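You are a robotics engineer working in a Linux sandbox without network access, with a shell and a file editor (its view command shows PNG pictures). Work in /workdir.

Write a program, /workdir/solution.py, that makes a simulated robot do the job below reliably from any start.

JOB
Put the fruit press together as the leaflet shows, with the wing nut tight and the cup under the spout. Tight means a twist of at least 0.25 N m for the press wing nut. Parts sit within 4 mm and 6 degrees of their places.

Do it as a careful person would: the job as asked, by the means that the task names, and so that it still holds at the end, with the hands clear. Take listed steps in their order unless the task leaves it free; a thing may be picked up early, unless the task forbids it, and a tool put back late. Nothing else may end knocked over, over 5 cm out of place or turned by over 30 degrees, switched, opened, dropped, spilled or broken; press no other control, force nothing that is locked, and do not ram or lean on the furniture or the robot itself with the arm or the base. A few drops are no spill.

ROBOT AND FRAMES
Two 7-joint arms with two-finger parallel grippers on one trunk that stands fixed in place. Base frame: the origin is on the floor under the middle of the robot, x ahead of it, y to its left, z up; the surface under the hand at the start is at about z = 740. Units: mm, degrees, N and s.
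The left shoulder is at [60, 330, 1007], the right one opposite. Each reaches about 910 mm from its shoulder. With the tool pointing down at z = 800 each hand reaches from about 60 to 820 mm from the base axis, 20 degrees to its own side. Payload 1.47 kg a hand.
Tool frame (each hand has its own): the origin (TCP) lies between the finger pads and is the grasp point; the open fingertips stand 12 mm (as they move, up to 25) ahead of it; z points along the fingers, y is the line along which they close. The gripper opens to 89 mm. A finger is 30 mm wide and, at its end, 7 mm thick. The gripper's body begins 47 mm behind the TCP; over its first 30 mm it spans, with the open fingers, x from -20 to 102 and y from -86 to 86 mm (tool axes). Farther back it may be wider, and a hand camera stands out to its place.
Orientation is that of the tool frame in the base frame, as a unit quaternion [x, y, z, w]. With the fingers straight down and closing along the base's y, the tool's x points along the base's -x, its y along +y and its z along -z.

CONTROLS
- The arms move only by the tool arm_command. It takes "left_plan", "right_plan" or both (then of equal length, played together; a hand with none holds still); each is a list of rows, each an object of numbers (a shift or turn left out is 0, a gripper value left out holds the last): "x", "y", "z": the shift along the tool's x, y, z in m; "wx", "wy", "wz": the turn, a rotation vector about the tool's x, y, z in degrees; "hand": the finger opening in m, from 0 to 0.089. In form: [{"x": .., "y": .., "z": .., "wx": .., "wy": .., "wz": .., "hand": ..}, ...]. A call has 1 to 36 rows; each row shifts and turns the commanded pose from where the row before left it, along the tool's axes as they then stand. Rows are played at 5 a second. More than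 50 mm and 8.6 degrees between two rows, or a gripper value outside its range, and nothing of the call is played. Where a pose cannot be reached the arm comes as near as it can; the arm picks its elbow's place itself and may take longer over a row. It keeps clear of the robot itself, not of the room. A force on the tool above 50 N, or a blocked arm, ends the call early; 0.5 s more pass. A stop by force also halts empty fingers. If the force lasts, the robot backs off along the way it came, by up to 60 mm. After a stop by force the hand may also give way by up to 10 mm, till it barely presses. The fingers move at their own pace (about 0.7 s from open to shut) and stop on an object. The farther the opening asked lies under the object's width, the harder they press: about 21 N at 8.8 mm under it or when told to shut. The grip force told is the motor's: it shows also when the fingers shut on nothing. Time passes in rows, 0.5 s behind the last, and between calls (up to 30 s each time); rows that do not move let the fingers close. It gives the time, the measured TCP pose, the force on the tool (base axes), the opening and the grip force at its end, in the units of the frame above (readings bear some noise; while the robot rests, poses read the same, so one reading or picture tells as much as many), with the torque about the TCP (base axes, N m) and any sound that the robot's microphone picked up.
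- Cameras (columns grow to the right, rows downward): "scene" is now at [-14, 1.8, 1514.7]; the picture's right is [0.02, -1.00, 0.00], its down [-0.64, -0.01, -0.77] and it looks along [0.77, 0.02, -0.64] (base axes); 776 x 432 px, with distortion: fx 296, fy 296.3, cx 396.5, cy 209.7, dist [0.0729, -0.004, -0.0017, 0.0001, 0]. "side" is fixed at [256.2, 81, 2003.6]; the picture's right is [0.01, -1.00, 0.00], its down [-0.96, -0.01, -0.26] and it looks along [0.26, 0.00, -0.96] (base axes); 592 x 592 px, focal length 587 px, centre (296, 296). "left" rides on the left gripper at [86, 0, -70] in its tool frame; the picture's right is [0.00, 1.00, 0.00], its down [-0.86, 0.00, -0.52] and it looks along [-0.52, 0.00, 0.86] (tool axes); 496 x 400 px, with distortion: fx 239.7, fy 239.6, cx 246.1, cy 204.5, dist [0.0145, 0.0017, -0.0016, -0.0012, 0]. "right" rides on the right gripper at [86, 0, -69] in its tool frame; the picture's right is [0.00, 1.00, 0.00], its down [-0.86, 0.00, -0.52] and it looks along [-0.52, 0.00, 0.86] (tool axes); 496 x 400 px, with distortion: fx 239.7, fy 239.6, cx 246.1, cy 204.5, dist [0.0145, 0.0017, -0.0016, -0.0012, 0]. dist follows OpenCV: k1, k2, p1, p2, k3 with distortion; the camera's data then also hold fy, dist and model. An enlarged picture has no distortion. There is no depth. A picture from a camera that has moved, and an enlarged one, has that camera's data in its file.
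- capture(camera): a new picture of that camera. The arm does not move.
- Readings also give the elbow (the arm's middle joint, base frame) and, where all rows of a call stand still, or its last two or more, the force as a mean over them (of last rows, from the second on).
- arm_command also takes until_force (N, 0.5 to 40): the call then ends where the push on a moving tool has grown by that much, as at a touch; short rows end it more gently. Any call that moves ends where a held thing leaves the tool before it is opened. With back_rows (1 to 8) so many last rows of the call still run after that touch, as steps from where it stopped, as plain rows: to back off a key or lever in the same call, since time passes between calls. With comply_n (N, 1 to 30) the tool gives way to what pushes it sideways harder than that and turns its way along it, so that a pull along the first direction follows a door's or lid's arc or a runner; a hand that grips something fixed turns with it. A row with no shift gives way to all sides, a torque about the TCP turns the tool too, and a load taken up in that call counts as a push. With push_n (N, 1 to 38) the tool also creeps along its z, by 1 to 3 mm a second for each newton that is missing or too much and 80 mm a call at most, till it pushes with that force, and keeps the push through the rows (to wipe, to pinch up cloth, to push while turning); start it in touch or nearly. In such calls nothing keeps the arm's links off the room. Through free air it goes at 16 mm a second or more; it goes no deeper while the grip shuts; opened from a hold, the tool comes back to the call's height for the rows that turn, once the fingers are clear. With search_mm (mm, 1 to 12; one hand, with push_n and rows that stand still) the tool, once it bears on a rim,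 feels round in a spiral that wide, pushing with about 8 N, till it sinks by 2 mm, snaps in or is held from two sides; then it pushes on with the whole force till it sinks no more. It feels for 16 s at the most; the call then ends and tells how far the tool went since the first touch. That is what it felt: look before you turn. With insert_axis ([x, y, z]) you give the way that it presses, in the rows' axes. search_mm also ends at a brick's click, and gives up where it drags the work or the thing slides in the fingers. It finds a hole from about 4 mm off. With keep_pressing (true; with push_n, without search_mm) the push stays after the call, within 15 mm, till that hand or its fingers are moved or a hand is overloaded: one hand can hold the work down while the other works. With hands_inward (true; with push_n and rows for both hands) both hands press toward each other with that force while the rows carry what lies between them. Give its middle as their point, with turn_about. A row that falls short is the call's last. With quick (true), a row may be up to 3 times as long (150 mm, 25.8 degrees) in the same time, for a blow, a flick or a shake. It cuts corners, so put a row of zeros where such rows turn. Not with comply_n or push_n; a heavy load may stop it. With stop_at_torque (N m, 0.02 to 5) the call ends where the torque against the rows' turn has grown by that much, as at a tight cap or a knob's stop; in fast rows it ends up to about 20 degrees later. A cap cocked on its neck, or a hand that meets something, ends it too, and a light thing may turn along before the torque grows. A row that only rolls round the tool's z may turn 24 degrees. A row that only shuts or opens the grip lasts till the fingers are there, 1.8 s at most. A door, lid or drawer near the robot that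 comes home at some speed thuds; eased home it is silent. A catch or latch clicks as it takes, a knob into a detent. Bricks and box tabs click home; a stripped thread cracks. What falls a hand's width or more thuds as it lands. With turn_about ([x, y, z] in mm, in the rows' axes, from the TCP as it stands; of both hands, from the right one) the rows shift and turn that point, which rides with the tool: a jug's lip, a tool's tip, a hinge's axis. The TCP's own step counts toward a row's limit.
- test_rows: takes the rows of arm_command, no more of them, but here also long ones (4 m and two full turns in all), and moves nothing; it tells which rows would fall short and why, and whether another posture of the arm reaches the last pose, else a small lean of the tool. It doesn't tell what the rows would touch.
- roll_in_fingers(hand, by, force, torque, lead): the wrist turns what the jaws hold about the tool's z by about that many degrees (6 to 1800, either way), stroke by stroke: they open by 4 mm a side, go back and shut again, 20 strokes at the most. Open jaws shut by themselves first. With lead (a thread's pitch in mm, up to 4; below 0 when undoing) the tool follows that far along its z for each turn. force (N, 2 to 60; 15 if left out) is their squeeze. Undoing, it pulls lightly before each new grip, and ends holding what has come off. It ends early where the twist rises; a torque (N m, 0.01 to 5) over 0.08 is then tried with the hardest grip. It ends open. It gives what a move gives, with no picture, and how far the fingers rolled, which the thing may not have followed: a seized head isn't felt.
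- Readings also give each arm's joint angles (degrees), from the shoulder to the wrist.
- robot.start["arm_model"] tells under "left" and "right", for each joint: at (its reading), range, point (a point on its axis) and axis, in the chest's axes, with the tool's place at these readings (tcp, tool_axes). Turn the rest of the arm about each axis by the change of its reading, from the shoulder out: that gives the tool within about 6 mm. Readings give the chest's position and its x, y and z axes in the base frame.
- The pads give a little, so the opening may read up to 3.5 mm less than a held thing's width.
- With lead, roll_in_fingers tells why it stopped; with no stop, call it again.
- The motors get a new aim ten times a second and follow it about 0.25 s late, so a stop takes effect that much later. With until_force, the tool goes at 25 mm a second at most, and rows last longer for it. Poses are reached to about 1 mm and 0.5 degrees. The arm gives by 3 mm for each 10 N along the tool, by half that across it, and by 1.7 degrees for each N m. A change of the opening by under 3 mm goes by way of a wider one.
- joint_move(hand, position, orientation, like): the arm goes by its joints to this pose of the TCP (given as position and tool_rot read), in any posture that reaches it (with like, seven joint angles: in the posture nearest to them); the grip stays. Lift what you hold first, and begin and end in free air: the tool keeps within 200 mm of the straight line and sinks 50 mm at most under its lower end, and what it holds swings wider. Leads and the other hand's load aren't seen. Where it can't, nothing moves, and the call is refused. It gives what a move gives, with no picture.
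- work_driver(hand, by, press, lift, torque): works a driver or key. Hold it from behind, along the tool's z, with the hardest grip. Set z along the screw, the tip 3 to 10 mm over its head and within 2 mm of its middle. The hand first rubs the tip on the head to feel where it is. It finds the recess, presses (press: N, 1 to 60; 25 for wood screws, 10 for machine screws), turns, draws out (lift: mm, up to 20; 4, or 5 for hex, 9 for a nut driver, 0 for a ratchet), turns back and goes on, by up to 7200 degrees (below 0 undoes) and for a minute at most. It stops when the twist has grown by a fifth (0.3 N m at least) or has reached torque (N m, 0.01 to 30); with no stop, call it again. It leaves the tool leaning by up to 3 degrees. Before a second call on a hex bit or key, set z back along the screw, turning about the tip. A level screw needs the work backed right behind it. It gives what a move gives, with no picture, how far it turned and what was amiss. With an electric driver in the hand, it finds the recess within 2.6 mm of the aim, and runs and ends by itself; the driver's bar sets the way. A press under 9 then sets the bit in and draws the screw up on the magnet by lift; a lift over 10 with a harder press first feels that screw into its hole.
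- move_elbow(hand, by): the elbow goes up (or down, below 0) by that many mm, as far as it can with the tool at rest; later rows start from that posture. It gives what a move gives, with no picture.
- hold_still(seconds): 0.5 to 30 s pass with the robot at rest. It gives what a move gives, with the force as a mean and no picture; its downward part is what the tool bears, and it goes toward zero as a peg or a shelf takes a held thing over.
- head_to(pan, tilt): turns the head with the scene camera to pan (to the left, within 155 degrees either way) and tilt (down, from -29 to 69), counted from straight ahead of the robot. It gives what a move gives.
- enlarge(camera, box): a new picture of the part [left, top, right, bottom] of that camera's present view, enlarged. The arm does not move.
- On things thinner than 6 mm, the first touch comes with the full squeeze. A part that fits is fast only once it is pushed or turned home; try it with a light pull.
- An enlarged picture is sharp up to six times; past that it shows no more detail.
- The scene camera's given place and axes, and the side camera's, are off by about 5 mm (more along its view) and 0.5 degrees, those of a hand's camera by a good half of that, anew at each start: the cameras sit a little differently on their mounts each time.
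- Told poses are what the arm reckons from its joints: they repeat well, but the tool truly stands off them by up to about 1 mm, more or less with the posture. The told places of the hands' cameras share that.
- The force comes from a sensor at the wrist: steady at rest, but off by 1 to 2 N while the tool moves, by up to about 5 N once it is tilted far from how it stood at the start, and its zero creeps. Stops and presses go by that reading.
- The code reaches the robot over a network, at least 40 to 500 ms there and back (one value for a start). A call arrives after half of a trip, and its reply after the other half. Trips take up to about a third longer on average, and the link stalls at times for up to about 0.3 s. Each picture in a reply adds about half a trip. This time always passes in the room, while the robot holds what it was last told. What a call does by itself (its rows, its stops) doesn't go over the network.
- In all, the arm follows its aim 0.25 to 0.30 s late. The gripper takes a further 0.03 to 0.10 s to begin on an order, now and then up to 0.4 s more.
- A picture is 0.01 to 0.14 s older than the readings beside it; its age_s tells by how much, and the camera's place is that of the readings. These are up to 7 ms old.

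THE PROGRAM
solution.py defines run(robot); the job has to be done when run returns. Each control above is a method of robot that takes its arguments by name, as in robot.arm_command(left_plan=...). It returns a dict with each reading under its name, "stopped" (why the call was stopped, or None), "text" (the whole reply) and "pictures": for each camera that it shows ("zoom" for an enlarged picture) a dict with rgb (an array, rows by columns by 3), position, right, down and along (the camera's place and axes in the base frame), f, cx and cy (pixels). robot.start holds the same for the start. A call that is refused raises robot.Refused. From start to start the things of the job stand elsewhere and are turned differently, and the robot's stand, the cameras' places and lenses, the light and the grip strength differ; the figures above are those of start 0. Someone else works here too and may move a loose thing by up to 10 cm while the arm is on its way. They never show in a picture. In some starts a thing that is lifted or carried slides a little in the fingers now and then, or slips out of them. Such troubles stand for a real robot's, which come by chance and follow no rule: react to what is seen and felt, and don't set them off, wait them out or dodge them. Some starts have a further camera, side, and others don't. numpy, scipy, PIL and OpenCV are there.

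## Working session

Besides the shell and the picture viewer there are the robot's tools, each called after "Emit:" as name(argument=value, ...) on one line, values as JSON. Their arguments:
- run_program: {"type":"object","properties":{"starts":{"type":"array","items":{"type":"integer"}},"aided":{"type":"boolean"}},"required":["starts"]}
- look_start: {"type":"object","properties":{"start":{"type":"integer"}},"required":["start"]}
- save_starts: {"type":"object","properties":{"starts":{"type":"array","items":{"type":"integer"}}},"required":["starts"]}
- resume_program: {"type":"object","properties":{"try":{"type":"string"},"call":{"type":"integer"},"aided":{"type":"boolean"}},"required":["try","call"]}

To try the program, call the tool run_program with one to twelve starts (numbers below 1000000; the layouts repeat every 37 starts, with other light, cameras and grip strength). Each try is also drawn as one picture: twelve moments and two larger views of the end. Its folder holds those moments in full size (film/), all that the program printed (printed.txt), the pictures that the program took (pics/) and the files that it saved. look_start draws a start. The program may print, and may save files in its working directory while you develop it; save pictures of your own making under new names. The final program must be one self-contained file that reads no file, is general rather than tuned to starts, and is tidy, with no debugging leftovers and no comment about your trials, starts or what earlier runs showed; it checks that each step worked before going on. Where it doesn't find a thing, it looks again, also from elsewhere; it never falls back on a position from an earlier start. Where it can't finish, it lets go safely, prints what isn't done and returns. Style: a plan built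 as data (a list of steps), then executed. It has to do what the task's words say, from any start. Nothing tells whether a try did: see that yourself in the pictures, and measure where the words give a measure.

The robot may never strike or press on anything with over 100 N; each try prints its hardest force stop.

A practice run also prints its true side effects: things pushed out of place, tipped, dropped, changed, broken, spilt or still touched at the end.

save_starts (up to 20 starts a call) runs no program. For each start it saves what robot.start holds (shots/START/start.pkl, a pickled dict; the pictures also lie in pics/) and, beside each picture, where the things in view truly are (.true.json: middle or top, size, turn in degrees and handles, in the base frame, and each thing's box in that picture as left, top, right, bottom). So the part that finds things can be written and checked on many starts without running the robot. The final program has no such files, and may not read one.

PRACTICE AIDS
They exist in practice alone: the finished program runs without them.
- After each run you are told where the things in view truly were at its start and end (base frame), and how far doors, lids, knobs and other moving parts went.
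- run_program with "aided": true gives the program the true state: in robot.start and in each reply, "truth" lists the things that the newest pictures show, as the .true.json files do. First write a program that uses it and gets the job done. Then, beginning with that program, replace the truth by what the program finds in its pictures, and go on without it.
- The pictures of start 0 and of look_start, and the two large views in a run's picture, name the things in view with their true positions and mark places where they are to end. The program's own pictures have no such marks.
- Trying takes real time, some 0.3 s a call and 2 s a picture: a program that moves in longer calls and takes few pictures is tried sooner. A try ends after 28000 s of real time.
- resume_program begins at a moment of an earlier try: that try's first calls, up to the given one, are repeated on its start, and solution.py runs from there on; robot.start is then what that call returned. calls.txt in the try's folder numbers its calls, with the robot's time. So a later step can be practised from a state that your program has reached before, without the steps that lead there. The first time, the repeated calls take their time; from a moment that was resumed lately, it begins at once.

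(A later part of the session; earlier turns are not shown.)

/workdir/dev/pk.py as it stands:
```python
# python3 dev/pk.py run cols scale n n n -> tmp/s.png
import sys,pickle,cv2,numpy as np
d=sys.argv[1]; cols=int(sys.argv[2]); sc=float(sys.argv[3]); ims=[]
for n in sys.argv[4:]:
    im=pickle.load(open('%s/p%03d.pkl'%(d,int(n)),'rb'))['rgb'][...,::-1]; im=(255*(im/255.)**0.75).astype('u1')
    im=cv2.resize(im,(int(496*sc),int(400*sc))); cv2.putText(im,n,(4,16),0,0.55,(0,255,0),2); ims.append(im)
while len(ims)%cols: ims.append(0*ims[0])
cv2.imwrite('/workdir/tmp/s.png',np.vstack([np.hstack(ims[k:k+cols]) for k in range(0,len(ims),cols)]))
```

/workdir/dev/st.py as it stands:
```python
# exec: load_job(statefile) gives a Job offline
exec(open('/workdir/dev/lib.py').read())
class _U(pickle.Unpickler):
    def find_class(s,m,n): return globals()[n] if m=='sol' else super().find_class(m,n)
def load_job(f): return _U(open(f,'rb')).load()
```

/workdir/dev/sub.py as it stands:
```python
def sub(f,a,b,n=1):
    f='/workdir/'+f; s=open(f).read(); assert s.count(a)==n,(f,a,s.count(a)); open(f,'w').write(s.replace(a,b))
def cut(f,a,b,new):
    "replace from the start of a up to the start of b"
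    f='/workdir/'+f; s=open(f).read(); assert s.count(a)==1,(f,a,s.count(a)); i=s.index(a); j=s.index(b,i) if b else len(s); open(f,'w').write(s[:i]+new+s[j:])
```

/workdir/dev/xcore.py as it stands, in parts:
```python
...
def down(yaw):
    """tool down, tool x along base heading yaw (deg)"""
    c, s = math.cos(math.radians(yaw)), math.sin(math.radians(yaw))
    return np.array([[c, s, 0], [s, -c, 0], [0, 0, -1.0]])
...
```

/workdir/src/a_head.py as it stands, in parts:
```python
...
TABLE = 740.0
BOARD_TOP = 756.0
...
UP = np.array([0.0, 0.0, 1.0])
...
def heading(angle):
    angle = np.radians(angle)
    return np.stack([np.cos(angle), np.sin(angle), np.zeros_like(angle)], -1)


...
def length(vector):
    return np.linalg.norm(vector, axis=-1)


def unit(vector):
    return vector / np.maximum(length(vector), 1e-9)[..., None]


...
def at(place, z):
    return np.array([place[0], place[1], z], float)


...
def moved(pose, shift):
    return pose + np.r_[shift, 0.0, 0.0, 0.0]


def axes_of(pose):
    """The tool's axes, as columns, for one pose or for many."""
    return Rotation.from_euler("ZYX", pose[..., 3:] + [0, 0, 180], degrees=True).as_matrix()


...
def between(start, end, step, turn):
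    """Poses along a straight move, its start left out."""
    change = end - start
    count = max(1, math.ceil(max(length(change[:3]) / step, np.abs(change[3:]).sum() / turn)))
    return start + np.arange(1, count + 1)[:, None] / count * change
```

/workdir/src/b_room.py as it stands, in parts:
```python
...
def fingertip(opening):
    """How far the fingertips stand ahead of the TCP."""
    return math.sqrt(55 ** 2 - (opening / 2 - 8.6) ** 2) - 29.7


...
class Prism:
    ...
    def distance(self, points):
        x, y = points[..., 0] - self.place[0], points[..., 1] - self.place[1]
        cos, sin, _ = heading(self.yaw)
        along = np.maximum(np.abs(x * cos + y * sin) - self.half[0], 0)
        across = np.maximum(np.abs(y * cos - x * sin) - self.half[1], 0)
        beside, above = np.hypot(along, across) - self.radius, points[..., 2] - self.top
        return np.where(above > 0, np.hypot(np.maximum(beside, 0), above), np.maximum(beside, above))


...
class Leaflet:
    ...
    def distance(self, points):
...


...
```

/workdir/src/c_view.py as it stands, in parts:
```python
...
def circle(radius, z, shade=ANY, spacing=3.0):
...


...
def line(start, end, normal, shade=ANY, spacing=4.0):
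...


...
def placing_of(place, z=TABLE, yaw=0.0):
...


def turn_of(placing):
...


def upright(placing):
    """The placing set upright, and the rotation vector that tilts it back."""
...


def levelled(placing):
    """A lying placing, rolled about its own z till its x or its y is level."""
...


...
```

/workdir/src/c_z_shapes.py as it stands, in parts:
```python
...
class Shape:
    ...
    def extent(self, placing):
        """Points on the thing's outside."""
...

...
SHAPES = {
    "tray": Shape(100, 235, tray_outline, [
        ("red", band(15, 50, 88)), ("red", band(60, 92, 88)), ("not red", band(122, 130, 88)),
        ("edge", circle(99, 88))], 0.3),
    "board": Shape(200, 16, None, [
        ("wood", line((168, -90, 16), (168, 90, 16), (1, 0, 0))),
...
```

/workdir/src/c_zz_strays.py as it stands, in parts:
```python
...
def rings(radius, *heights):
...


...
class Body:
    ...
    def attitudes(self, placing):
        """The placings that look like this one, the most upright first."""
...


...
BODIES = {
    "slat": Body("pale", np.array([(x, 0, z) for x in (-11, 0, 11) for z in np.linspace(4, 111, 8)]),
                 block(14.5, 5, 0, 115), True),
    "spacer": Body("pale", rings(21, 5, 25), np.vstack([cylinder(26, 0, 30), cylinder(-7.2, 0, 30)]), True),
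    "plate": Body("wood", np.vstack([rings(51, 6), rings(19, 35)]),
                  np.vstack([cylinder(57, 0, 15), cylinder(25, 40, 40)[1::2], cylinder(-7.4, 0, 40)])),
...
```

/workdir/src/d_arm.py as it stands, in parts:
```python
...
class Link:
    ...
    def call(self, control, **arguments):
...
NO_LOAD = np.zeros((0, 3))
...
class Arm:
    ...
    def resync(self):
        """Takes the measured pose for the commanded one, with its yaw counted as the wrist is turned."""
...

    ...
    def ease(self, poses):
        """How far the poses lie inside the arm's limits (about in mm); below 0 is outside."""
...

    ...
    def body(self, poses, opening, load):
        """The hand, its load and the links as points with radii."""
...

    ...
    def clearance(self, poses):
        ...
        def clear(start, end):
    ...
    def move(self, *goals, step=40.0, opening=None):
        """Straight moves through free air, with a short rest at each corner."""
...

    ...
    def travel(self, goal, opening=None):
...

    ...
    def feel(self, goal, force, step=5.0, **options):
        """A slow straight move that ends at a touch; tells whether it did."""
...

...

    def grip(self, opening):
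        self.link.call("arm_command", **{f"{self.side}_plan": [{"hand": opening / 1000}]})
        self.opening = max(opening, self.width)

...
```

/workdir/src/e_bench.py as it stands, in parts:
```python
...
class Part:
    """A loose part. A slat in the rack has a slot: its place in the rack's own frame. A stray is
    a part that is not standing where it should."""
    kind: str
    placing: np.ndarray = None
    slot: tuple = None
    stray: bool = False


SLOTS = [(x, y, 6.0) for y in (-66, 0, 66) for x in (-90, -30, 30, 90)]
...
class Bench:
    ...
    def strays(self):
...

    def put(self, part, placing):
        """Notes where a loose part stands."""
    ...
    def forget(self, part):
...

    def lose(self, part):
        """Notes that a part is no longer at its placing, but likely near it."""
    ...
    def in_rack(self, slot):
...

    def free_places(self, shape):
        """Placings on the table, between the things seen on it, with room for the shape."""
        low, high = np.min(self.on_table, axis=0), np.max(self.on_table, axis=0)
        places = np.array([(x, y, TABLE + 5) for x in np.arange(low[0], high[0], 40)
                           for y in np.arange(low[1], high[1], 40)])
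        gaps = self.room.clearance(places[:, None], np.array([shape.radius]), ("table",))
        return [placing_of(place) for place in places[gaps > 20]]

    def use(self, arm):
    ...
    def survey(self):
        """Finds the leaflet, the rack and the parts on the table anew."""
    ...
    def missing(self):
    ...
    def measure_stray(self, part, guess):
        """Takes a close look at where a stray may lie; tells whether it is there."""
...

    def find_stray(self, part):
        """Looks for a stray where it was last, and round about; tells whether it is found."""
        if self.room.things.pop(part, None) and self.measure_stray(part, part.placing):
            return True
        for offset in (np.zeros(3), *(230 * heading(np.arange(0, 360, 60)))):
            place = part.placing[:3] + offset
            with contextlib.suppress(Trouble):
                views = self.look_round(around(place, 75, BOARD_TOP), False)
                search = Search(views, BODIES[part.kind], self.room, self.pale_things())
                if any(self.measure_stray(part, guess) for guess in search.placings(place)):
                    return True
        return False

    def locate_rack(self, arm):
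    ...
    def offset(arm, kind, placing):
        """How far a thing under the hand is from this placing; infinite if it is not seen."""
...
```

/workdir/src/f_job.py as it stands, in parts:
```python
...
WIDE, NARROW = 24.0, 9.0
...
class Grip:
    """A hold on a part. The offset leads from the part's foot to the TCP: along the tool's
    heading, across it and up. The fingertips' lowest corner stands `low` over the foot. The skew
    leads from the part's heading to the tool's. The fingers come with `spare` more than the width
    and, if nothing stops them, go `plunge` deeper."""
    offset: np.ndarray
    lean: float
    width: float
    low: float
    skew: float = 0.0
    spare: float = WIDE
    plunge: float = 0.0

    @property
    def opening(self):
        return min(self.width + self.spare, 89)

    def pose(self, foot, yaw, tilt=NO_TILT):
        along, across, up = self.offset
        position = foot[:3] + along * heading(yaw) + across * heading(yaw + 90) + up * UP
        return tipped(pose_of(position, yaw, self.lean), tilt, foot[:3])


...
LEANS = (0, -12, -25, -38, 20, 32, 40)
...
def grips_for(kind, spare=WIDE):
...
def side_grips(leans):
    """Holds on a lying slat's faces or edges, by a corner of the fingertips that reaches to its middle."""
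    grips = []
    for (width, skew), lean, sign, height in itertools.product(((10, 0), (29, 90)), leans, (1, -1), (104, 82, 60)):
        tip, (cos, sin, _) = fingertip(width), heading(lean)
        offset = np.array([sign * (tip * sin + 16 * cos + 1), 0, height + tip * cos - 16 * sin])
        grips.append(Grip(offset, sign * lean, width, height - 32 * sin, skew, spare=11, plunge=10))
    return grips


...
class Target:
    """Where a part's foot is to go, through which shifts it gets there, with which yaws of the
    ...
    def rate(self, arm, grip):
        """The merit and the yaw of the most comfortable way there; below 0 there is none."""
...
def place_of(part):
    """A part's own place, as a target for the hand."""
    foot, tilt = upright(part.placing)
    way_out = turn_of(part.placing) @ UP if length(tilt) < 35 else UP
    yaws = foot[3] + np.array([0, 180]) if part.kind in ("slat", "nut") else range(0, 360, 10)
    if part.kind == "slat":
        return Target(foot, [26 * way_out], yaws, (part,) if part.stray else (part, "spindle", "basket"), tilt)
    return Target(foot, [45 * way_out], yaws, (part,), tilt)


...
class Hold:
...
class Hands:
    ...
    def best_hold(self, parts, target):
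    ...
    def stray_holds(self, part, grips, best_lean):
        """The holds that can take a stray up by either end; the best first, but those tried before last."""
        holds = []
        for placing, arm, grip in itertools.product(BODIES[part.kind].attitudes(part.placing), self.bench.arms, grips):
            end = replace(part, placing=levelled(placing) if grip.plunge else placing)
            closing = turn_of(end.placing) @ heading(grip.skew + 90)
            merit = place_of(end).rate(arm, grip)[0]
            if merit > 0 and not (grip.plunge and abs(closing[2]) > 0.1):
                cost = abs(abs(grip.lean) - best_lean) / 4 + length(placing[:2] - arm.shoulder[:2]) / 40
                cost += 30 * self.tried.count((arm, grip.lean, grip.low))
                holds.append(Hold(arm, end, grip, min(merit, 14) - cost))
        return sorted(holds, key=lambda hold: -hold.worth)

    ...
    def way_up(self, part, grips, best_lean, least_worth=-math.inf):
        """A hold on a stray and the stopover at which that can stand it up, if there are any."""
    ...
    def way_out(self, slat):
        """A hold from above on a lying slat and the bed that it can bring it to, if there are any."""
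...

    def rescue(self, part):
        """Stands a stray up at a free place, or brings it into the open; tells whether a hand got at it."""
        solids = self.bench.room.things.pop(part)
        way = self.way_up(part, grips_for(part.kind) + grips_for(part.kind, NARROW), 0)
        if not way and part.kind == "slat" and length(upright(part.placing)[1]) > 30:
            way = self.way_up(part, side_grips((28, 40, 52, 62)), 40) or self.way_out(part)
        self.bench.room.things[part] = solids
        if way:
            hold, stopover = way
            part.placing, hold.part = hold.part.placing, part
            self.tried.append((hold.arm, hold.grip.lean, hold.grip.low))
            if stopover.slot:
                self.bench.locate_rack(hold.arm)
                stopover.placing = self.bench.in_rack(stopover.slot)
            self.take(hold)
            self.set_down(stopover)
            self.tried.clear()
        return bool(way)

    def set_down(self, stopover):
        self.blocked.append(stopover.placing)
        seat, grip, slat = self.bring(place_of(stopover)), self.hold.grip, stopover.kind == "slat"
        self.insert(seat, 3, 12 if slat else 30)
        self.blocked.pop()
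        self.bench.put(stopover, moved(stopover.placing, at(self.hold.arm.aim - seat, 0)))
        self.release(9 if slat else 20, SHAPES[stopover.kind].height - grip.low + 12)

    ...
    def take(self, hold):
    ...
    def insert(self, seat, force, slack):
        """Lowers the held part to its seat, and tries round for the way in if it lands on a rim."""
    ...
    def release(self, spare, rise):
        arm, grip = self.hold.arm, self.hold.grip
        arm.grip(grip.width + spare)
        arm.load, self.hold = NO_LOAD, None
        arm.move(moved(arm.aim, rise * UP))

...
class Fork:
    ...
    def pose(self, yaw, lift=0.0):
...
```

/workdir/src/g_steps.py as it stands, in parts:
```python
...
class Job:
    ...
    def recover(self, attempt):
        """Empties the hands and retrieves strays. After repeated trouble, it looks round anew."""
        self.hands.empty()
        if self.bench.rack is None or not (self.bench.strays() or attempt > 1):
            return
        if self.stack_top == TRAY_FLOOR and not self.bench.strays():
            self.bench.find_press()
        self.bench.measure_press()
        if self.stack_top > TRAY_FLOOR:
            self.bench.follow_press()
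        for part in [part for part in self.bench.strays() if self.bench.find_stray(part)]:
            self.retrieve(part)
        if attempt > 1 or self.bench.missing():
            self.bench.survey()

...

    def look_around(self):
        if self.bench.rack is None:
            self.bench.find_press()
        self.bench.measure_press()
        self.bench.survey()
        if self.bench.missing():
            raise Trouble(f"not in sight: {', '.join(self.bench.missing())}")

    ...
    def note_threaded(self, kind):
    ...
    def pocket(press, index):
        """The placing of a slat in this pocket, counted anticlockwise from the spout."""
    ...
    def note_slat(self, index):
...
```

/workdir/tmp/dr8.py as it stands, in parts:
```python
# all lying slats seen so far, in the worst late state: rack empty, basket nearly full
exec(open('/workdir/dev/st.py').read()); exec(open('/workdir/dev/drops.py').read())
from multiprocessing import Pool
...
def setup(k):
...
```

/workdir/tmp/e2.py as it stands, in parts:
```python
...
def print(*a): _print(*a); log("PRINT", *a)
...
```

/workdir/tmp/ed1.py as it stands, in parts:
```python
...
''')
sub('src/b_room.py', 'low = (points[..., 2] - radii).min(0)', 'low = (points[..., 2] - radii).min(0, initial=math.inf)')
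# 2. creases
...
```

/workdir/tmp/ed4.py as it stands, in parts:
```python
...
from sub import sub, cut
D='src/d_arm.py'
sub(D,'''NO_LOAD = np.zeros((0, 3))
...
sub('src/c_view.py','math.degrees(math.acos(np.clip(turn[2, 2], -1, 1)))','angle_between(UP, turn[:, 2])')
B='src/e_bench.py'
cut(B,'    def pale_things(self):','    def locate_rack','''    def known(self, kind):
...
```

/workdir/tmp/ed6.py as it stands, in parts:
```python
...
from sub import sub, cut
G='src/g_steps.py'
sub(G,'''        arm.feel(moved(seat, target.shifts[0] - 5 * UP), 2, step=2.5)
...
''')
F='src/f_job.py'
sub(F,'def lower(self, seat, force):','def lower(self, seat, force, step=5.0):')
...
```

```bash
cd /workdir && python3 - <<'E'
import sys; sys.path.insert(0,'dev')
from sub import *
sub('src/f_job.py','''        arm.grip(grip.width + spare)
''','''        arm.grip(grip.width + min(spare, grip.spare))
''')
E
cat tmp/dr8.py; cat > tmp/w76.py <<'E'
exec(open('/workdir/dev/st.py').read())
job=load_job('runs/031_start76/state_190.pkl'); b=job.bench; H=job.hands
s=b.strays()[0]; print(s.placing, b.press, job.empty_pockets, (s.placing[:3]+57.5*turn_of(s.placing)@UP-b.press[:3]))
print([ (k, len(v)) for k,v in b.room.things.items() if isinstance(k,str)])
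b.room.things.pop(s)
for placing in BODIES['slat'].attitudes(s.placing):
  end=replace(s,placing=levelled(placing)); src=place_of(end); print(end.placing)
  for arm in b.arms:
    for g in side_grips((28,40,52,64,77,90)):
        closing = turn_of(end.placing) @ heading(g.skew + 90)
        if abs(closing[2])>0.1: continue
        m,y=src.rate(arm,g); P=g.pose(src.foot,y,src.tilt)[None]
        e=arm.ease(P)[0]
        pts,r=arm.body(P,g.opening,NO_LOAD)
        bad={k if isinstance(k,str) else k.kind:round(min((o.distance(pts)-r).min() for o in v)) for k,v in b.room.things.items() if v and min((o.distance(pts)-r).min() for o in v)<3}
        if arm.side=='left' and g.lean>0: print(arm.side,g.lean,round(g.offset[2]),g.width,'m %.0f e %.0f'%(m,e),bad)
E
python3 tmp/w76.py; python3 dev/pk.py runs/031_start76 3 0.9 175 177 179
```

```text
# all lying slats seen so far, in the worst late state: rack empty, basket nearly full
exec(open('/workdir/dev/st.py').read()); exec(open('/workdir/dev/drops.py').read())
from multiprocessing import Pool
import time
C=[]
if os.path.exists('tmp/lying.pkl'): C=pickle.load(open('tmp/lying.pkl','rb'))
else:
    for d,r in zip(drops('runs/024*'),pickle.load(open('tmp/found_024.pkl','rb'))):
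        if r and length(upright(BODIES['slat'].attitudes(r[0][0])[0])[1])>30: C.append(('runs/%s/state_%d.pkl'%(d['run'],d['call']),r[0][0]))
    for d in sorted(_g.glob('runs/029*')+_g.glob('runs/03*')):
        st=sorted(_g.glob(d+'/state_*'))[0]; seen=[]
        for m in re.finditer(r'-> \[(.*?)\] share (\S+)',open(d+'/log.txt').read()):
            p=np.array(m.group(1).split(),float); c=p[:3]+turn_of(p)@(57.5*UP)
            if float(m.group(2))>0.7 and length(upright(BODIES['slat'].attitudes(p)[0])[1])>30 and all(length(c-s)>5 for s in seen): seen.append(c); C.append((st,p))
    pickle.dump(C,open('tmp/lying.pkl','wb'))
def setup(k):
    f,p=C[k]; job=load_job(f); b=job.bench; H=job.hands; H.blocked=[]; H.tried=[]
    for q in list(b.parts):
        if q.kind in('slat','spacer','plate'): b.forget(q)
        else: q.stray=False
    c=p[:3]+turn_of(p)@(57.5*UP); r=length((c-b.press[:3])[:2])
    b.room.things['stack']=[Prism(b.press,946,26)]; b.room.things['basket']=[SHAPES['slat'].solid(job.pocket(b.press,i)) for i in range(12) if r>110]
    part=Part('slat',stray=True); b.put(part,BODIES['slat'].attitudes(p)[0]); return job,b,H,part,p,r
def plan(k):
    job,b,H,part,p,r=setup(k); t=time.time(); msg='NO WAY'; got=[]
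    H.take=lambda h: got.append(h); H.set_down=lambda s: got.append(s); b.locate_rack=lambda a: None
    if H.rescue(part):
        h,s=got; msg='%s lean %d w %d low %.0f worth %.0f -> %s %s'%(h.arm.side,h.grip.lean,h.grip.width,h.grip.low,h.worth,'BED' if s.stray else '',s.slot or s.placing[:2].round())
    e=SHAPES['slat'].extent(p)
    print(k,C[k][0][5:16],'tilt %.0f z %.0f..%.0f r %.0f'%(length(upright(part.placing)[1]),e[:,2].min(),e[:,2].max(),r),'%.0fs'%(time.time()-t),msg,flush=True)
if __name__=='__main__':
    with Pool(2) as P: P.map(plan,range(len(C)),1)
[366.3  222.64 845.45 120.84  82.48  82.64] [400.29 287.01 740.   269.94   0.     0.  ] [2, 3, 4, 5, 6, 7, 8, 9, 10, 11] [ 11.23 -28.87 106.42]
[('robot', 2), ('stack', 1), ('basket', 2), ('spindle', 1), ('tray', 2), ('board', 1), ('leaflet', 1), ('rack', 1)]
[366.3  222.64 845.45  38.14  89.04  -0.  ]
left 28 119 10 m -14 e 10 {'stack': -1}
left 28 97 10 m -74 e 10 {'stack': -16}
left 28 75 10 m -98 e 9 {'stack': -22, 'spindle': -3}
left 40 113 10 m -32 e 12 {'stack': -6}
left 40 91 10 m -92 e 12 {'stack': -20, 'spindle': -1}
left 40 69 10 m -93 e 12 {'stack': -21, 'spindle': -2}
left 52 107 10 m -46 e 16 {'stack': -9}
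left 52 85 10 m -88 e 17 {'stack': -19, 'spindle': 0}
left 52 63 10 m -102 e 18 {'stack': -23, 'spindle': -4}
left 64 101 10 m -59 e 23 {'stack': -12}
left 64 79 10 m -100 e 26 {'stack': -22, 'spindle': -3}
left 64 57 10 m -106 e 28 {'stack': -24, 'basket': 0, 'spindle': -5}
left 77 94 10 m -75 e 37 {'stack': -16, 'spindle': 3}
left 77 72 10 m -103 e 41 {'stack': -23, 'basket': 0, 'spindle': -4}
left 77 50 10 m -101 e 45 {'stack': -23, 'basket': 0, 'spindle': -4}
left 90 88 10 m -95 e 49 {'stack': -21, 'spindle': -2}
left 90 66 10 m -107 e 49 {'stack': -24, 'basket': 0, 'spindle': -5}
left 90 44 10 m -87 e 50 {'stack': -19, 'basket': 0, 'spindle': -2}
[ 456.74  293.65  847.38   38.14   89.04 -180.  ]
left 28 119 10 m -10 e 6 {'basket': 0}
left 28 97 10 m -4 e -3 {'stack': -4, 'basket': 0}
left 28 75 10 m -13 e -12 {'stack': -18, 'basket': 0, 'spindle': 1}
left 40 113 10 m -10 e 12 {'basket': 0}
left 40 91 10 m -42 e 8 {'stack': -8, 'basket': 0}
left 40 69 10 m -1 e 0 {'stack': -21, 'basket': 0, 'spindle': -2}
left 52 107 10 m -10 e 11 {'basket': 0}
left 52 85 10 m -55 e 15 {'stack': -11, 'basket': 0}
left 52 63 10 m -93 e 21 {'stack': -21, 'basket': 0, 'spindle': -2}
left 64 101 10 m -10 e 18 {'basket': 0}
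left 64 79 10 m -71 e 24 {'stack': -15, 'basket': 0}
left 64 57 10 m -98 e 30 {'stack': -22, 'basket': 0, 'spindle': -3}
left 77 94 10 m -10 e 37 {'stack': 1, 'basket': 0}
left 77 72 10 m -86 e 36 {'stack': -19, 'basket': 0, 'spindle': 0}
left 77 50 10 m -110 e 34 {'stack': -25, 'basket': 0, 'spindle': -6}
left 90 88 10 m -56 e 50 {'stack': -12, 'basket': 0, 'spindle': 3}
left 90 66 10 m -104 e 50 {'stack': -23, 'basket': 0, 'spindle': -4}
left 90 44 10 m -100 e 49 {'stack': -23, 'basket': 0, 'spindle': -4}
```

View /workdir/tmp/s.png

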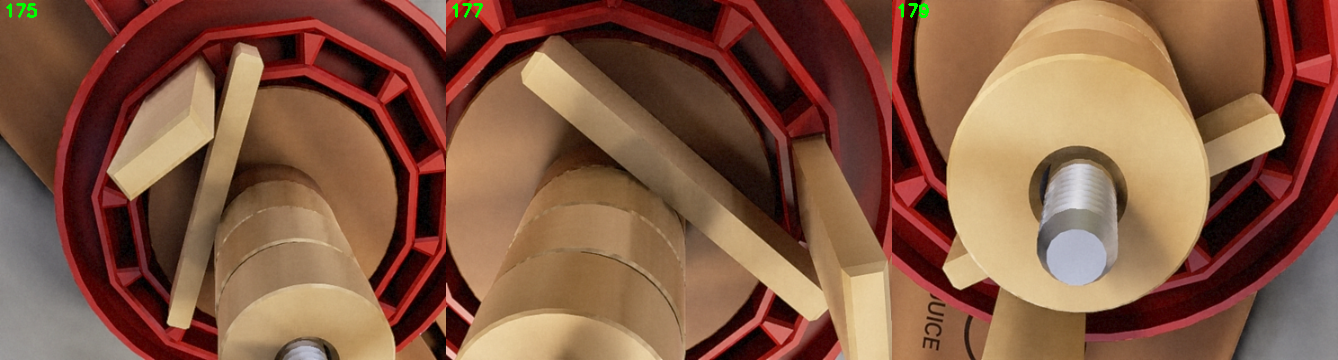

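```bash
cd /workdir && time python3 tmp/dr8.py 2>&1 | sort -n; cat dev/drops.py; cat dev/drop.py | head -50
```

```text
0 024_start38 tilt 89 z 739..750 r 140 1s NO WAY
1 024_start51 tilt 88 z 737..770 r 192 0s left lean -62 w 10 low 76 worth -3 ->  (-90, -66, 6.0)
2 024_start51 tilt 82 z 754..788 r 154 0s left lean 40 w 29 low 83 worth 1 ->  (-90, -66, 6.0)
3 024_start52 tilt 89 z 737..749 r 211 1s left lean 40 w 29 low 83 worth -16 ->  (-90, -66, 6.0)
4 024_start53 tilt 70 z 738..788 r 174 0s left lean 40 w 29 low 83 worth 4 ->  (-90, 0, 6.0)
5 024_start53 tilt 98 z 739..771 r 127 0s left lean 62 w 29 low 76 worth -10 ->  (-90, 0, 6.0)
6 024_start53 tilt 82 z 739..772 r 137 1s NO WAY
7 024_start54 tilt 90 z 761..772 r 315 1s left lean 40 w 29 low 83 worth 3 ->  (-30, 0, 6.0)
8 024_start56 tilt 91 z 738..750 r 188 1s left lean 90 w 29 low 72 worth 0 -> BED [364. 477.]
9 024_start56 tilt 65 z 731..788 r 202 0s left lean 52 w 29 low 79 worth -5 ->  [684. 295.]
10 024_start56 tilt 90 z 759..773 r 263 1s left lean 40 w 29 low 83 worth -0 ->  (30, 66, 6.0)
11 024_start56 tilt 83 z 738..763 r 244 0s left lean 62 w 29 low 54 worth -9 ->  [684. 295.]
12 029_start74 tilt 90 z 762..772 r 174 1s left lean 40 w 29 low 83 worth -0 ->  (-30, 66, 6.0)
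13 029_start74 tilt 90 z 756..767 r 111 1s NO WAY
14 029_start74 tilt 47 z 825..912 r 51 0s left lean 40 w 29 low 61 worth 0 ->  (-90, 66, 6.0)
15 029_start77 tilt 90 z 834..845 r 38 0s right lean -40 w 29 low 83 worth -5 ->  (-90, 0, 6.0)
16 029_start77 tilt 73 z 814..861 r 54 0s left lean 40 w 29 low 83 worth 2 ->  (-90, 66, 6.0)
17 029_start77 tilt 81 z 741..769 r 231 0s right lean -40 w 29 low 39 worth 6 ->  (-90, 66, 6.0)
18 029_start77 tilt 90 z 741..752 r 242 1s right lean -62 w 29 low 32 worth 1 ->  [ 443. -197.]
19 030_start80 tilt 35 z 750..861 r 256 0s left lean 0 w 10 low 99 worth 6 ->  (-30, 66, 6.0)
20 030_start80 tilt 89 z 739..752 r 270 0s left lean -40 w 29 low 83 worth 9 ->  [243. 377.]
21 030_start80 tilt 89 z 756..768 r 110 1s NO WAY
22 030_start80 tilt 92 z 756..774 r 140 0s left lean -52 w 29 low 79 worth 2 ->  [563. 377.]
23 030_start89 tilt 91 z 739..753 r 170 0s right lean 62 w 29 low 76 worth -12 ->  [343.  -7.]
24 030_start89 tilt 90 z 741..752 r 142 1s NO WAY
25 030_start89 tilt 80 z 739..770 r 190 1s right lean 62 w 29 low 76 worth -19 ->  [343.  -7.]
# exec after st.py: drops(pattern) yields dict(run, kind, stage, pose, job, views, truth, call)
import re,os
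def drops(pat):
    for d in sorted(_g.glob(pat)):
        L=open(d+'/log.txt').read(); known=[]
        for m in re.finditer(r'DROP (\w+) (\w+) \[(.*?)\] (\w+) \[(.*?)\]\nSTATE (\d+)',L):
            job=load_job(d+'/state_%s.pkl'%m.group(6)); arm=[a for a in job.bench.arms if a.side==m.group(4)][0]
            V=[LV(d+'/p%03d.pkl'%int(n),arm.mount) for n in m.group(5).split(',') if n]
            T={}
            for v in V:
                for t in v.p['truth'] or []: T[(t['name'],tuple(np.round(np.array(t['centre'])/4)))]=t
            b=job.bench; solids=[s.place for s in b.room.things['basket']]+[p.placing for p in b.loose('slat')]
            new=[t for t in T.values() if 'slat' in t['name'] and all(length(np.array(t['centre'])-(s[:3]+57.5*UP))>9 for s in solids) and all(length(np.array(t['centre'])-k)>9 for k in known)]
            old=list(known); known+=[np.array(t['centre']) for t in new]
            yield dict(run=d[5:],kind=m.group(1),stage=m.group(2),pose=np.array(m.group(3).split(),float),job=job,arm=arm,views=V,truth=new,call=int(m.group(6)),old=old,all=list(T.values()))
class Dropped(Exception): pass
RNG = np.random.default_rng(); PLANNED = [None]; JOB = [None]; STAGE = ["lift"]
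_play = Arm.play
def play(self, poses, opening=None, **o):
    hold = JOB[0].hands.hold
    if hold is None or PLANNED[0] is None or PLANNED[0] != STAGE[0]: return _play(self, poses, opening, **o)
    poses = np.array(poses); k = int(RNG.integers(len(poses) if STAGE[0] == "travel" else max(1, len(poses) - 3)))
    lead = max(0, k - 30)
    if lead: _play(self, poses[:lead]); poses = poses[lead:]; k -= lead
    part = poses[:k + 3]; rows = self.rows(part); rows[min(k + 1, len(rows) - 1)]["hand"] = min(hold.grip.width + 8, 89) / 1000
    self.link.call("arm_command", **{self.side + "_plan": rows}, **o); self.aim = self.pose; PLANNED[0] = None
    self.opening = hold.grip.width + 8; self.load = NO_LOAD; JOB[0].hands.hold = None
    raise Dropped(self, hold.part.kind, STAGE[0], part[min(k, len(part) - 1)])
Arm.play = play
_bring = Hands.bring
def bring(self, target):
    STAGE[0] = "travel"; seat = _bring(self, target); STAGE[0] = "lower"; return seat
Hands.bring = bring
def shoot(job, arm, kind, stage, pose):
    b = job.bench; arm.move(moved(arm.aim, max(20, 1010 - arm.aim[2]) * UP)); first = Link.n; out = bearing(pose[:3] - arm.shoulder); pics = []
    for turn in (-115, 0, 115):
        try: arm.travel(arm.vantage(around(pose, 75, 770), 1030, out + turn), 89)
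        except Trouble as t: log("  ", t); continue
        arm.look(); pics.append(Link.n)
    log("DROP", kind, stage, pose[:3].round(), arm.side, pics); job.dropped = (kind, pose, arm.side, pics); save_state(job)
def run(robot):
    job = JOB[0] = Job(robot); job.look_around(); mode = MODE(robot)
    for step in PLAN[1:17] if mode == "slat" else PLAN[1:5] + PLAN[17:20] + PLAN[21:]:
        slat = step.action is Job.stand_slat; STAGE[0] = "lift"; log("==", step.name)
        PLANNED[0] = RNG.choice(["travel"] * 7 + ["lower"]) if (mode != "slat" or slat and step.arguments[0] % 2 == 0) else None
        try:
            if slat:
                job.empty_pockets = job.empty_pockets[:step.arguments[0] + 1]; step.action(job, -1)
            else: step.action(job, *step.arguments)
        except Dropped as d:
            shoot(job, *d.args)
            if not slat: job.bench.wanted[d.args[1]] -= 1
        except Trouble as t:
            log("TROUBLE", t)
            try: job.hands.empty()
            except Trouble: return
MODE = lambda robot: "round"
real	0m8.135s
user	0m15.448s
sys	0m0.095s
```

```bash
cd /workdir && cat > tmp/nw.py <<'E'
exec(open('/workdir/tmp/dr8.py').read().split("if __name__")[0])
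ims=[]
for k in (0,6,13,21,24):
    job,b,H,part,p,r=setup(k); im=np.full((420,420,3),255,'u1')
    def px(q): q=np.atleast_2d(q)[:,:2]-b.press[:2]; return np.c_[210-q[:,1]*0.75,210-q[:,0]*0.75].astype(np.int32)
    g=np.stack(np.meshgrid(np.arange(420),np.arange(420)),-1).reshape(-1,2); W=np.c_[b.press[0]+(210-g[:,1])/.75,b.press[1]+(210-g[:,0])/.75,np.full(len(g),741)]
    for name,col in (('board',(150,190,220)),('rack',(100,150,190)),('tray',(90,90,230)),('basket',(0,200,200)),('leaflet',(200,200,200)),('robot',(0,0,0))):
        for s in b.room.things[name]: im[(s.distance(W)<0).reshape(420,420)]=col
    for q in b.parts:
        if q is not part: im[(b.room.things[q][0].distance(W)<0).reshape(420,420)]=(90,90,90)
    cv2.fillConvexPoly(im,cv2.convexHull(px(SHAPES['slat'].extent(p))),(0,160,0))
    for a in b.arms: d=unit((a.shoulder-b.press[:3])*[1,1,0]); cv2.line(im,(210,210),tuple(map(int,px(b.press[:3]+d*260)[0])),(255,0,0),1)
    e=SHAPES['slat'].extent(p); cv2.putText(im,'%d z%.0f..%.0f %s'%(k,e[:,2].min(),e[:,2].max(),b.press[:2].round()),(4,16),0,.5,(0,0,0),1); ims.append(im)
ims.append(cv2.resize(cv2.imread('start0/pics/000_scene.png')[120:330,290:500],(420,420)))
cv2.imwrite('tmp/s.png',np.vstack([np.hstack(ims[:3]),np.hstack(ims[3:])]))
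E
python3 tmp/nw.py
```

```text
(no output)
```

View /workdir/tmp/s.png

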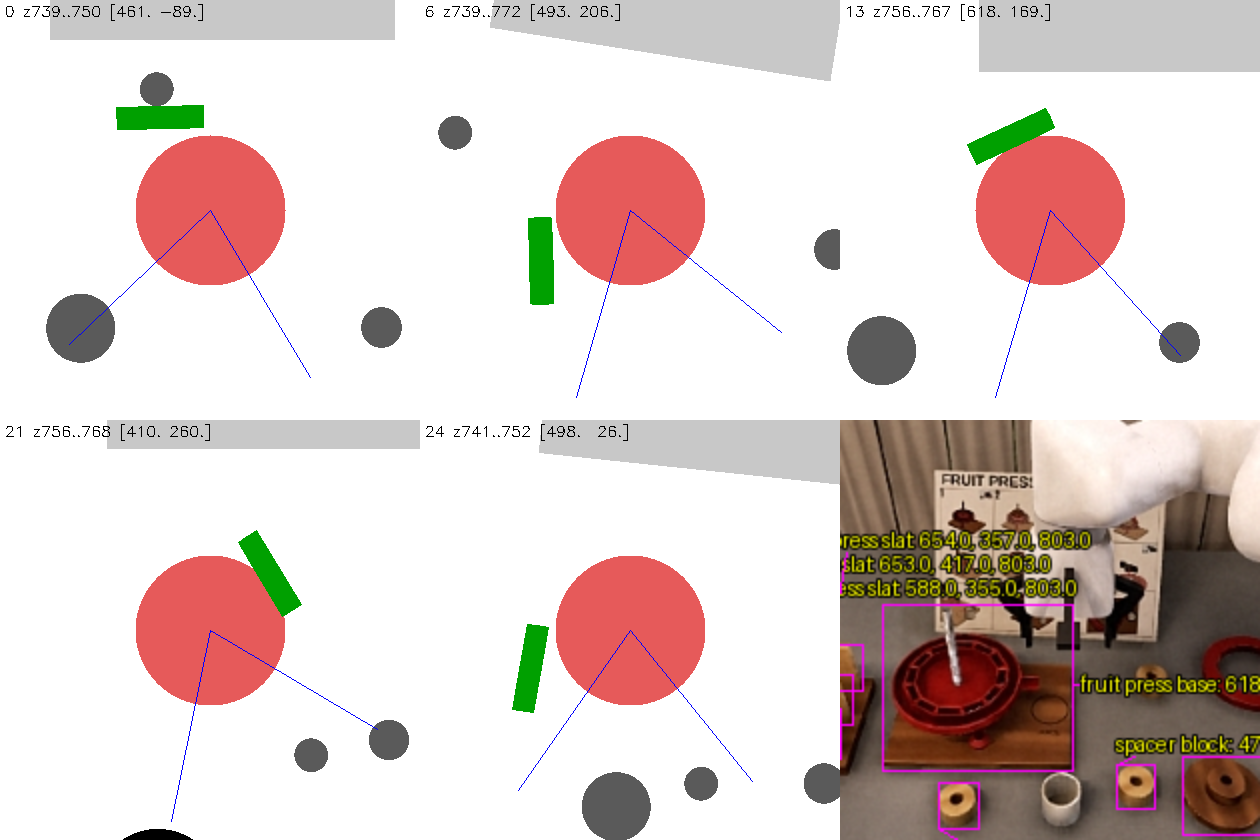

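```bash
cd /workdir && ls runs/023_start48 | grep -v "pkl" ; grep -rl "not set down" runs 2>/dev/null | head; cat dev/res.py; tail -3 runs/023_start48/calls.txt | cut -c1-200
```

```text
calls.txt
film
film.png
log.txt
pics
printed.txt
solution.py
# rescue practice: drop slats on the way to the press, then recover
CHANCE["slat"] = 1.0; OTHER = 0.0
def run(robot):
    job = JOB[0] = Job(robot); carry_out(job, PLAN[0]); job.stack_top = TRAY_FLOOR
    job.bench.locate_rack(job.bench.by_distance(job.bench.rack)[0])
    for n in range(ROUNDS):
        log("== round", n); DROPS[0] = 0
        job.empty_pockets = job.empty_pockets[3:] + job.empty_pockets[:3]
        try: job.stand_slat(0)
        except Trouble as t: log("TROUBLE", t)
        for k in range(2):
            try: job.recover(1)
            except Trouble as t: log("TROUBLE", t); continue
            except Exception as e: log("CRASH", _tb.format_exc()); return
            break
        log("RESULT strays", len(job.bench.strays()), "loose", len(job.bench.loose("slat")), "empty", len(job.empty_pockets)); save_state(job)
ROUNDS = 7
330 725.6 s joint_move
331 727.3 s arm_command
332 727.5 s capture
```

```bash
cd /workdir && cp -r src tmp/src_031 && python3 - <<'E'
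import sys; sys.path.insert(0,'dev')
from sub import *
cut('src/b_room.py','''        along = np.maximum(np.abs(x * cos''','''        return np.where(above > 0''','''        along, across = np.abs(x * cos + y * sin) - self.half[0], np.abs(y * cos - x * sin) - self.half[1]
        outside = np.hypot(np.maximum(along, 0), np.maximum(across, 0))
        beside = outside + np.minimum(np.maximum(along, across), 0) - self.radius
        above = points[..., 2] - self.top
''')
sub('src/e_bench.py','''    a part that is not standing where it should."""''','''    a part that is not standing where it should. The hand may come near the things it is amid."""''')
sub('src/e_bench.py','''    stray: bool = False
''','''    stray: bool = False
    amid: tuple = ()
''')
cut('src/e_bench.py','''    def find_stray(self, part):''','''        for offset in (np.zeros(3)''','''    def find_stray(self, part, likely=()):
        """Looks for a stray where it was last, at likely placings and round about; tells whether it is found."""
        likely = [part.placing] if self.room.things.pop(part, None) else likely
        if any(self.measure_stray(part, guess) for guess in likely):
            return True
''')
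sub('src/f_job.py','''    return Target(foot, [45 * way_out], yaws, (part,), tilt)''','''    return Target(foot, [45 * way_out], yaws, (part, *part.amid), tilt)''')
sub('src/f_job.py','''    grips = []
    for (width, skew), lean, sign, height in itertools.product(((10, 0), (29, 90)), leans, (1, -1), (104, 82, 60)):''','''    grips, heights = [], (111, 104, 82, 60)
    for (width, skew), lean, sign, height in itertools.product(((10, 0), (29, 90)), leans, (1, -1), heights):''')
sub('src/f_job.py','''        grips.append(Grip(offset, sign * lean, width, height - 32 * sin, skew, spare=11, plunge=10))
    return grips
''','''        grips.append(Grip(offset, sign * lean, width, height - 32 * sin, skew, 11, 10, 12 * (height > 110)))
    return grips


def touch(lean):
    """The shut fingers with their lowest corner on a point."""
    tip, (cos, sin, _) = fingertip(0), heading(lean)
    return Grip(np.array([tip * sin - 16 * np.sign(lean) * cos, 0, tip * cos + 16 * abs(sin)]), lean, 0, 0, spare=0)
''')
sub('src/f_job.py','''    plunge: float = 0.0

''','''    plunge: float = 0.0
    risk: float = 0.0

''')
sub('src/f_job.py','''                cost += 30 * self.tried.count((arm, grip.lean, grip.low))
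''','''                cost += grip.risk + 30 * self.tried.count((arm, grip.lean, grip.low))
''')
cut('src/f_job.py','''    def rescue(self, part):''','''    def set_down(self''','''    def way_aside(self, slat):
        """A touch on one end of a lying slat and the target that draws it into the open, if there are any."""
        bench, turn, ways = self.bench, turn_of(slat.placing), []
        ends = slat.placing[:3] + np.outer([12, 103], turn @ UP)
        top = np.abs(turn[2, :2]) @ (14.5, 5) * UP
        for end, shift in itertools.product(ends, 75 * heading(np.arange(0, 360, 30))):
            track = np.linspace(end + shift / 3, end + shift, 4)[:, None] + circle(18, 0)[::3, :3]
            if bench.room.clearance(track, np.zeros(8), ("tray",)).min() > 1 and bench.amid_things(end + shift):
                target = Target(end + top, [shift / 2, shift, shift + 30 * UP, 30 * UP])
                ways.append((length((end + shift - bench.press[:3])[:2]), target))
        for _, target in sorted(ways, key=lambda way: -way[0])[:10]:
            holds = [Hold(arm, slat, touch(lean), target.rate(arm, touch(lean))[0] - abs(lean) / 4)
                     for arm, lean in itertools.product(bench.arms, LEANS)]
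            holds = [hold for hold in holds if hold.worth > -abs(hold.grip.lean) / 4]
            if holds:
                return max(holds, key=lambda hold: hold.worth), target
        return None

    def draw_aside(self, hold, target):
        """Presses the fingertips on a lying slat and draws it along."""
        arm, shift = self.bench.use(hold.arm), target.shifts[1]
        pose = hold.grip.pose(target.foot, target.rate(arm, hold.grip)[1])
        arm.travel(moved(pose, 30 * UP), 0)
        if arm.feel(moved(pose, -18 * UP), 3):
            arm.wipe(shift, 5)
        arm.move(moved(arm.aim, 35 * UP))
        self.bench.lose(hold.part)

    def rescue(self, part):
        """Stands a stray up at a free place, or brings it into the open; tells whether a hand got at it."""
        solids = self.bench.room.things.pop(part)
        lying = part.kind == "slat" and length(upright(part.placing)[1]) > 30
        way = self.way_up(part, grips_for(part.kind) + grips_for(part.kind, NARROW), 0)
        if lying:
            way = way or self.way_up(part, side_grips((28, 40, 52, 62)), 40) or self.way_out(part)
        aside = lying and not way and self.way_aside(part)
        self.bench.room.things[part] = solids
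        if way:
            hold, stopover = way
            part.placing, hold.part = hold.part.placing, part
            self.tried.append((hold.arm, hold.grip.lean, hold.grip.low))
            if stopover.slot:
                self.bench.locate_rack(hold.arm)
                stopover.placing = self.bench.in_rack(stopover.slot)
            self.take(hold)
            self.set_down(stopover)
            self.tried.clear()
        elif aside:
            self.draw_aside(*aside)
        return bool(way or aside)

    def reseat(self, part, placing):
        """Lifts a stray that has fallen into its place, and seats it there with care."""
        home = Part(part.kind, placing, stray=part.kind != "slat", amid=("tray", "stack"))
        self.bench.forget(part)
        hold = self.best_hold([home], place_of(home))
        self.bench.put(home, placing)
        if hold:
            self.take(hold)
            self.set_down(home)
        self.bench.forget(home)

''')
sub('src/d_arm.py','''    def grip(self, opening):''','''    def wipe(self, shift, push):
        """A slow move on which the hand keeps pressing down."""
        rows = self.rows(between(self.aim, moved(self.aim, shift), 4, 8))
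        self.link.call("arm_command", **{f"{self.side}_plan": rows},
                       push_n=push, insert_axis=(-UP @ axes_of(self.aim)).tolist())
        self.resync()

    def grip(self, opening):''')
cut('src/e_bench.py','''    def free_places(self, shape):''','''        places = np.array([(x, y''','''    def amid_things(self, place):
        """Whether a place lies between the things seen on the table, and so on the table too."""
        return (np.min(self.on_table, axis=0) - 30 < place[:2]).all() and \\
            (place[:2] < np.max([*self.on_table, self.press[:2] + 220], axis=0)).all()

    def free_places(self, shape):
        """Placings on the table, between the things seen on it, with room for the shape."""
        low, high = np.min(self.on_table, axis=0), np.max(self.on_table, axis=0)
''')
cut('src/g_steps.py','''        for part in [part for part in self.bench.strays() if self.bench.find_stray(part)]:''','''    def look_around(self):''','''        for part in [part for part in self.bench.strays() if self.bench.find_stray(part, self.pockets_by(part))]:
            self.retrieve(part)
        if attempt > 1 or self.bench.missing():
            self.bench.survey()

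    def pockets_by(self, part):
        """The placings of the empty pockets into which a lost slat may have fallen."""
        pockets = [self.pocket(self.bench.press, index) for index in self.empty_pockets]
        return [pocket for pocket in pockets if part.kind == "slat" and length((pocket - part.placing)[:2]) < 30]

    def retrieve(self, part):
        """Seats a stray that has fallen into its own place, and makes any other usable."""
        press, (foot, tilt) = self.bench.press, upright(part.placing)
        pockets = [index for index in self.empty_pockets if length((foot - self.pocket(press, index))[:3]) < 5]
        if part.kind == "slat" and pockets and length(tilt) < 6:
            self.hands.reseat(part, self.pocket(press, pockets[0]))
            self.note_slat(pockets[0])
        elif part.kind in ("plate", "spacer", "washer") and length(foot[:3] - at(press, self.stack_top)) < 7:
            self.hands.reseat(part, placing_of(press, self.stack_top))
            self.note_threaded(part.kind)
        elif part.kind != "slat" and length(tilt) < max(3.5, math.degrees(3 / SHAPES[part.kind].radius)):
            foot[2] = next((z for z in (TABLE, BOARD_TOP) if abs(foot[2] - z) < 3), foot[2])
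            self.bench.forget(part)
            self.bench.put(Part(part.kind), foot)
        else:
            for _ in range(3):
                if not (self.hands.rescue(part) and (part := self.bench.parts[-1]).stray and self.bench.find_stray(part)):
                    break

''')
E
sed -i 's/H.take=lambda h: got.append(h);/H.draw_aside=lambda h,t: (got.append(h),got.append(Part("slat",np.r_[t.shifts[1],0,0,0],"DRAG %s"%t.shifts[1].round())));H.take=lambda h: got.append(h);/' tmp/dr8.py; python3 tmp/dr8.py 2>&1 | sort -n; cat >> tmp/w76.py <<'E'
b.put(s,s.placing); H.take=lambda h: print(h.arm.side,h.grip,h.worth); H.set_down=lambda s: print(s); b.locate_rack=lambda a: None; H.draw_aside=lambda h,t: print('drag',h.grip,t)
print(H.rescue(s))
E
python3 tmp/w76.py | tail -3
```

```text
                                  ~~~~~~~~~~~~~~^^^^^^
                       ~~~~~^^^^^^^^^^^^^^^^^^^^^^
                    ~~~~^^^^^^^^^^^^^^^
           ~~~~~~~~~~~~~~~~~~~~~~~~~~~~~~~~~~~~~~~~~~~~~~~~~~~~~~~^^
          ~~~~^~~~~~~
       ~~~~~~~~^^^^^^
       ~~~~~~~~~~~~~~~~~~~~^^^^^^^^^^^^^^^^^^^^^^^^^^^^^^^
    aside = lying and not way and self.way_aside(part)
    gap = gap - radii
    if H.rescue(part):
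    if bench.room.clearance(track, np.zeros(8), ("tray",)).min() > 1 and bench.amid_things(end + shift):
    raise self._value
    result = (True, func(*args, **kwds))
    return list(map(*args))
    return self._map_async(func, iterable, mapstar, chunksize).get()
    with Pool(2) as P: P.map(plan,range(len(C)),1)
  File "/workdir/src/b_room.py", line 84, in clearance
  File "/workdir/src/f_job.py", line 240, in way_aside
  File "/workdir/src/f_job.py", line 268, in rescue
  File "/workdir/tmp/dr8.py", line 27, in plan
  File "/workdir/tmp/dr8.py", line 32, in <module>
"""
"""
The above exception was the direct cause of the following exception:
Traceback (most recent call last):
Traceback (most recent call last):
ValueError: operands could not be broadcast together with shapes (4,13) (8,) 
ValueError: operands could not be broadcast together with shapes (4,13) (8,) 
multiprocessing.pool.RemoteTraceback: 
1 024_start51 tilt 88 z 737..770 r 192 1s left lean -62 w 10 low 76 worth -3 ->  (-90, -66, 6.0)
2 024_start51 tilt 82 z 754..788 r 154 1s left lean 40 w 29 low 83 worth 1 ->  (-90, -66, 6.0)
3 024_start52 tilt 89 z 737..749 r 211 1s left lean 40 w 29 low 83 worth -16 ->  (-90, -66, 6.0)
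4 024_start53 tilt 70 z 738..788 r 174 1s left lean 40 w 29 low 83 worth 4 ->  (-90, 0, 6.0)
5 024_start53 tilt 98 z 739..771 r 127 1s left lean 62 w 29 low 76 worth -10 ->  (-90, 0, 6.0)
7 024_start54 tilt 90 z 761..772 r 315 1s left lean 40 w 29 low 83 worth 3 ->  (-30, 0, 6.0)
8 024_start56 tilt 91 z 738..750 r 188 1s left lean 90 w 29 low 72 worth 0 -> BED [364. 477.]
9 024_start56 tilt 65 z 731..788 r 202 1s left lean 52 w 29 low 79 worth -5 ->  [684. 295.]
10 024_start56 tilt 90 z 759..773 r 263 1s left lean 40 w 29 low 83 worth -0 ->  (30, 66, 6.0)
11 024_start56 tilt 83 z 738..763 r 244 1s left lean 62 w 29 low 54 worth -9 ->  [684. 295.]
12 029_start74 tilt 90 z 762..772 r 174 1s left lean 40 w 29 low 83 worth -0 ->  (-30, 66, 6.0)
14 029_start74 tilt 47 z 825..912 r 51 1s left lean 40 w 29 low 61 worth 0 ->  (-90, 66, 6.0)
15 029_start77 tilt 90 z 834..845 r 38 1s right lean -40 w 29 low 83 worth -5 ->  (-90, 0, 6.0)
16 029_start77 tilt 73 z 814..861 r 54 1s left lean 40 w 29 low 83 worth 2 ->  (-90, 66, 6.0)
17 029_start77 tilt 81 z 741..769 r 231 1s right lean -40 w 29 low 39 worth 6 ->  (-90, 66, 6.0)
18 029_start77 tilt 90 z 741..752 r 242 1s right lean -62 w 29 low 32 worth 1 ->  [ 443. -197.]
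19 030_start80 tilt 35 z 750..861 r 256 0s left lean 0 w 10 low 99 worth 6 ->  (-30, 66, 6.0)
20 030_start80 tilt 89 z 739..752 r 270 1s left lean -40 w 29 low 83 worth 9 ->  [243. 377.]
22 030_start80 tilt 92 z 756..774 r 140 0s left lean -52 w 29 low 79 worth 2 ->  [563. 377.]
23 030_start89 tilt 91 z 739..753 r 170 1s right lean 62 w 29 low 76 worth -12 ->  [343.  -7.]
25 030_start89 tilt 80 z 739..770 r 190 1s right lean 62 w 29 low 76 worth -19 ->  [343.  -7.]
left Grip(offset=array([-26.95,   0.  , 125.72]), lean=-28, width=10, low=np.float64(95.9769099908515), skew=0, spare=11, plunge=10, risk=12) -11.669070544829943
Part(kind='slat', placing=array([370.06, 444.06, 746.  ,  90.05,   0.  ,   0.  ]), slot=(-90, 66, 6.0), stray=False, amid=())
True
```

```bash
cd /workdir && python3 - <<'E'
import sys; sys.path.insert(0,'dev')
from sub import *
sub('src/f_job.py','''            track = np.linspace(end + shift / 3, end + shift, 4)[:, None] + circle(18, 0)[::3, :3]
            if bench.room.clearance(track, np.zeros(8), ("tray",)).min() > 1 and bench.amid_things(end + shift):''','''            track = np.linspace(end + shift / 3, end + shift, 4)[:, None] + rings(18, 0)
            if bench.room.clearance(track, np.zeros(10), ("tray",)).min() > 1 and bench.amid_things(end + shift):''')
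E
python3 tmp/dr8.py 2>&1 | sort -n | grep -E "DRAG|NO WAY|Error"
```

```text
0 024_start38 tilt 89 z 739..750 r 140 2s left lean -12 w 0 low 0 worth 32 ->  DRAG [65. 37.  0.]
6 024_start53 tilt 82 z 739..772 r 137 1s left lean 32 w 0 low 0 worth 27 ->  DRAG [-65.  37.   0.]
13 029_start74 tilt 90 z 756..767 r 111 3s NO WAY
21 030_start80 tilt 89 z 756..768 r 110 1s left lean 0 w 0 low 0 worth 32 ->  DRAG [ 65. -38.   0.]
24 030_start89 tilt 90 z 741..752 r 142 2s right lean -12 w 0 low 0 worth 32 ->  DRAG [-75.   0.   0.]
```

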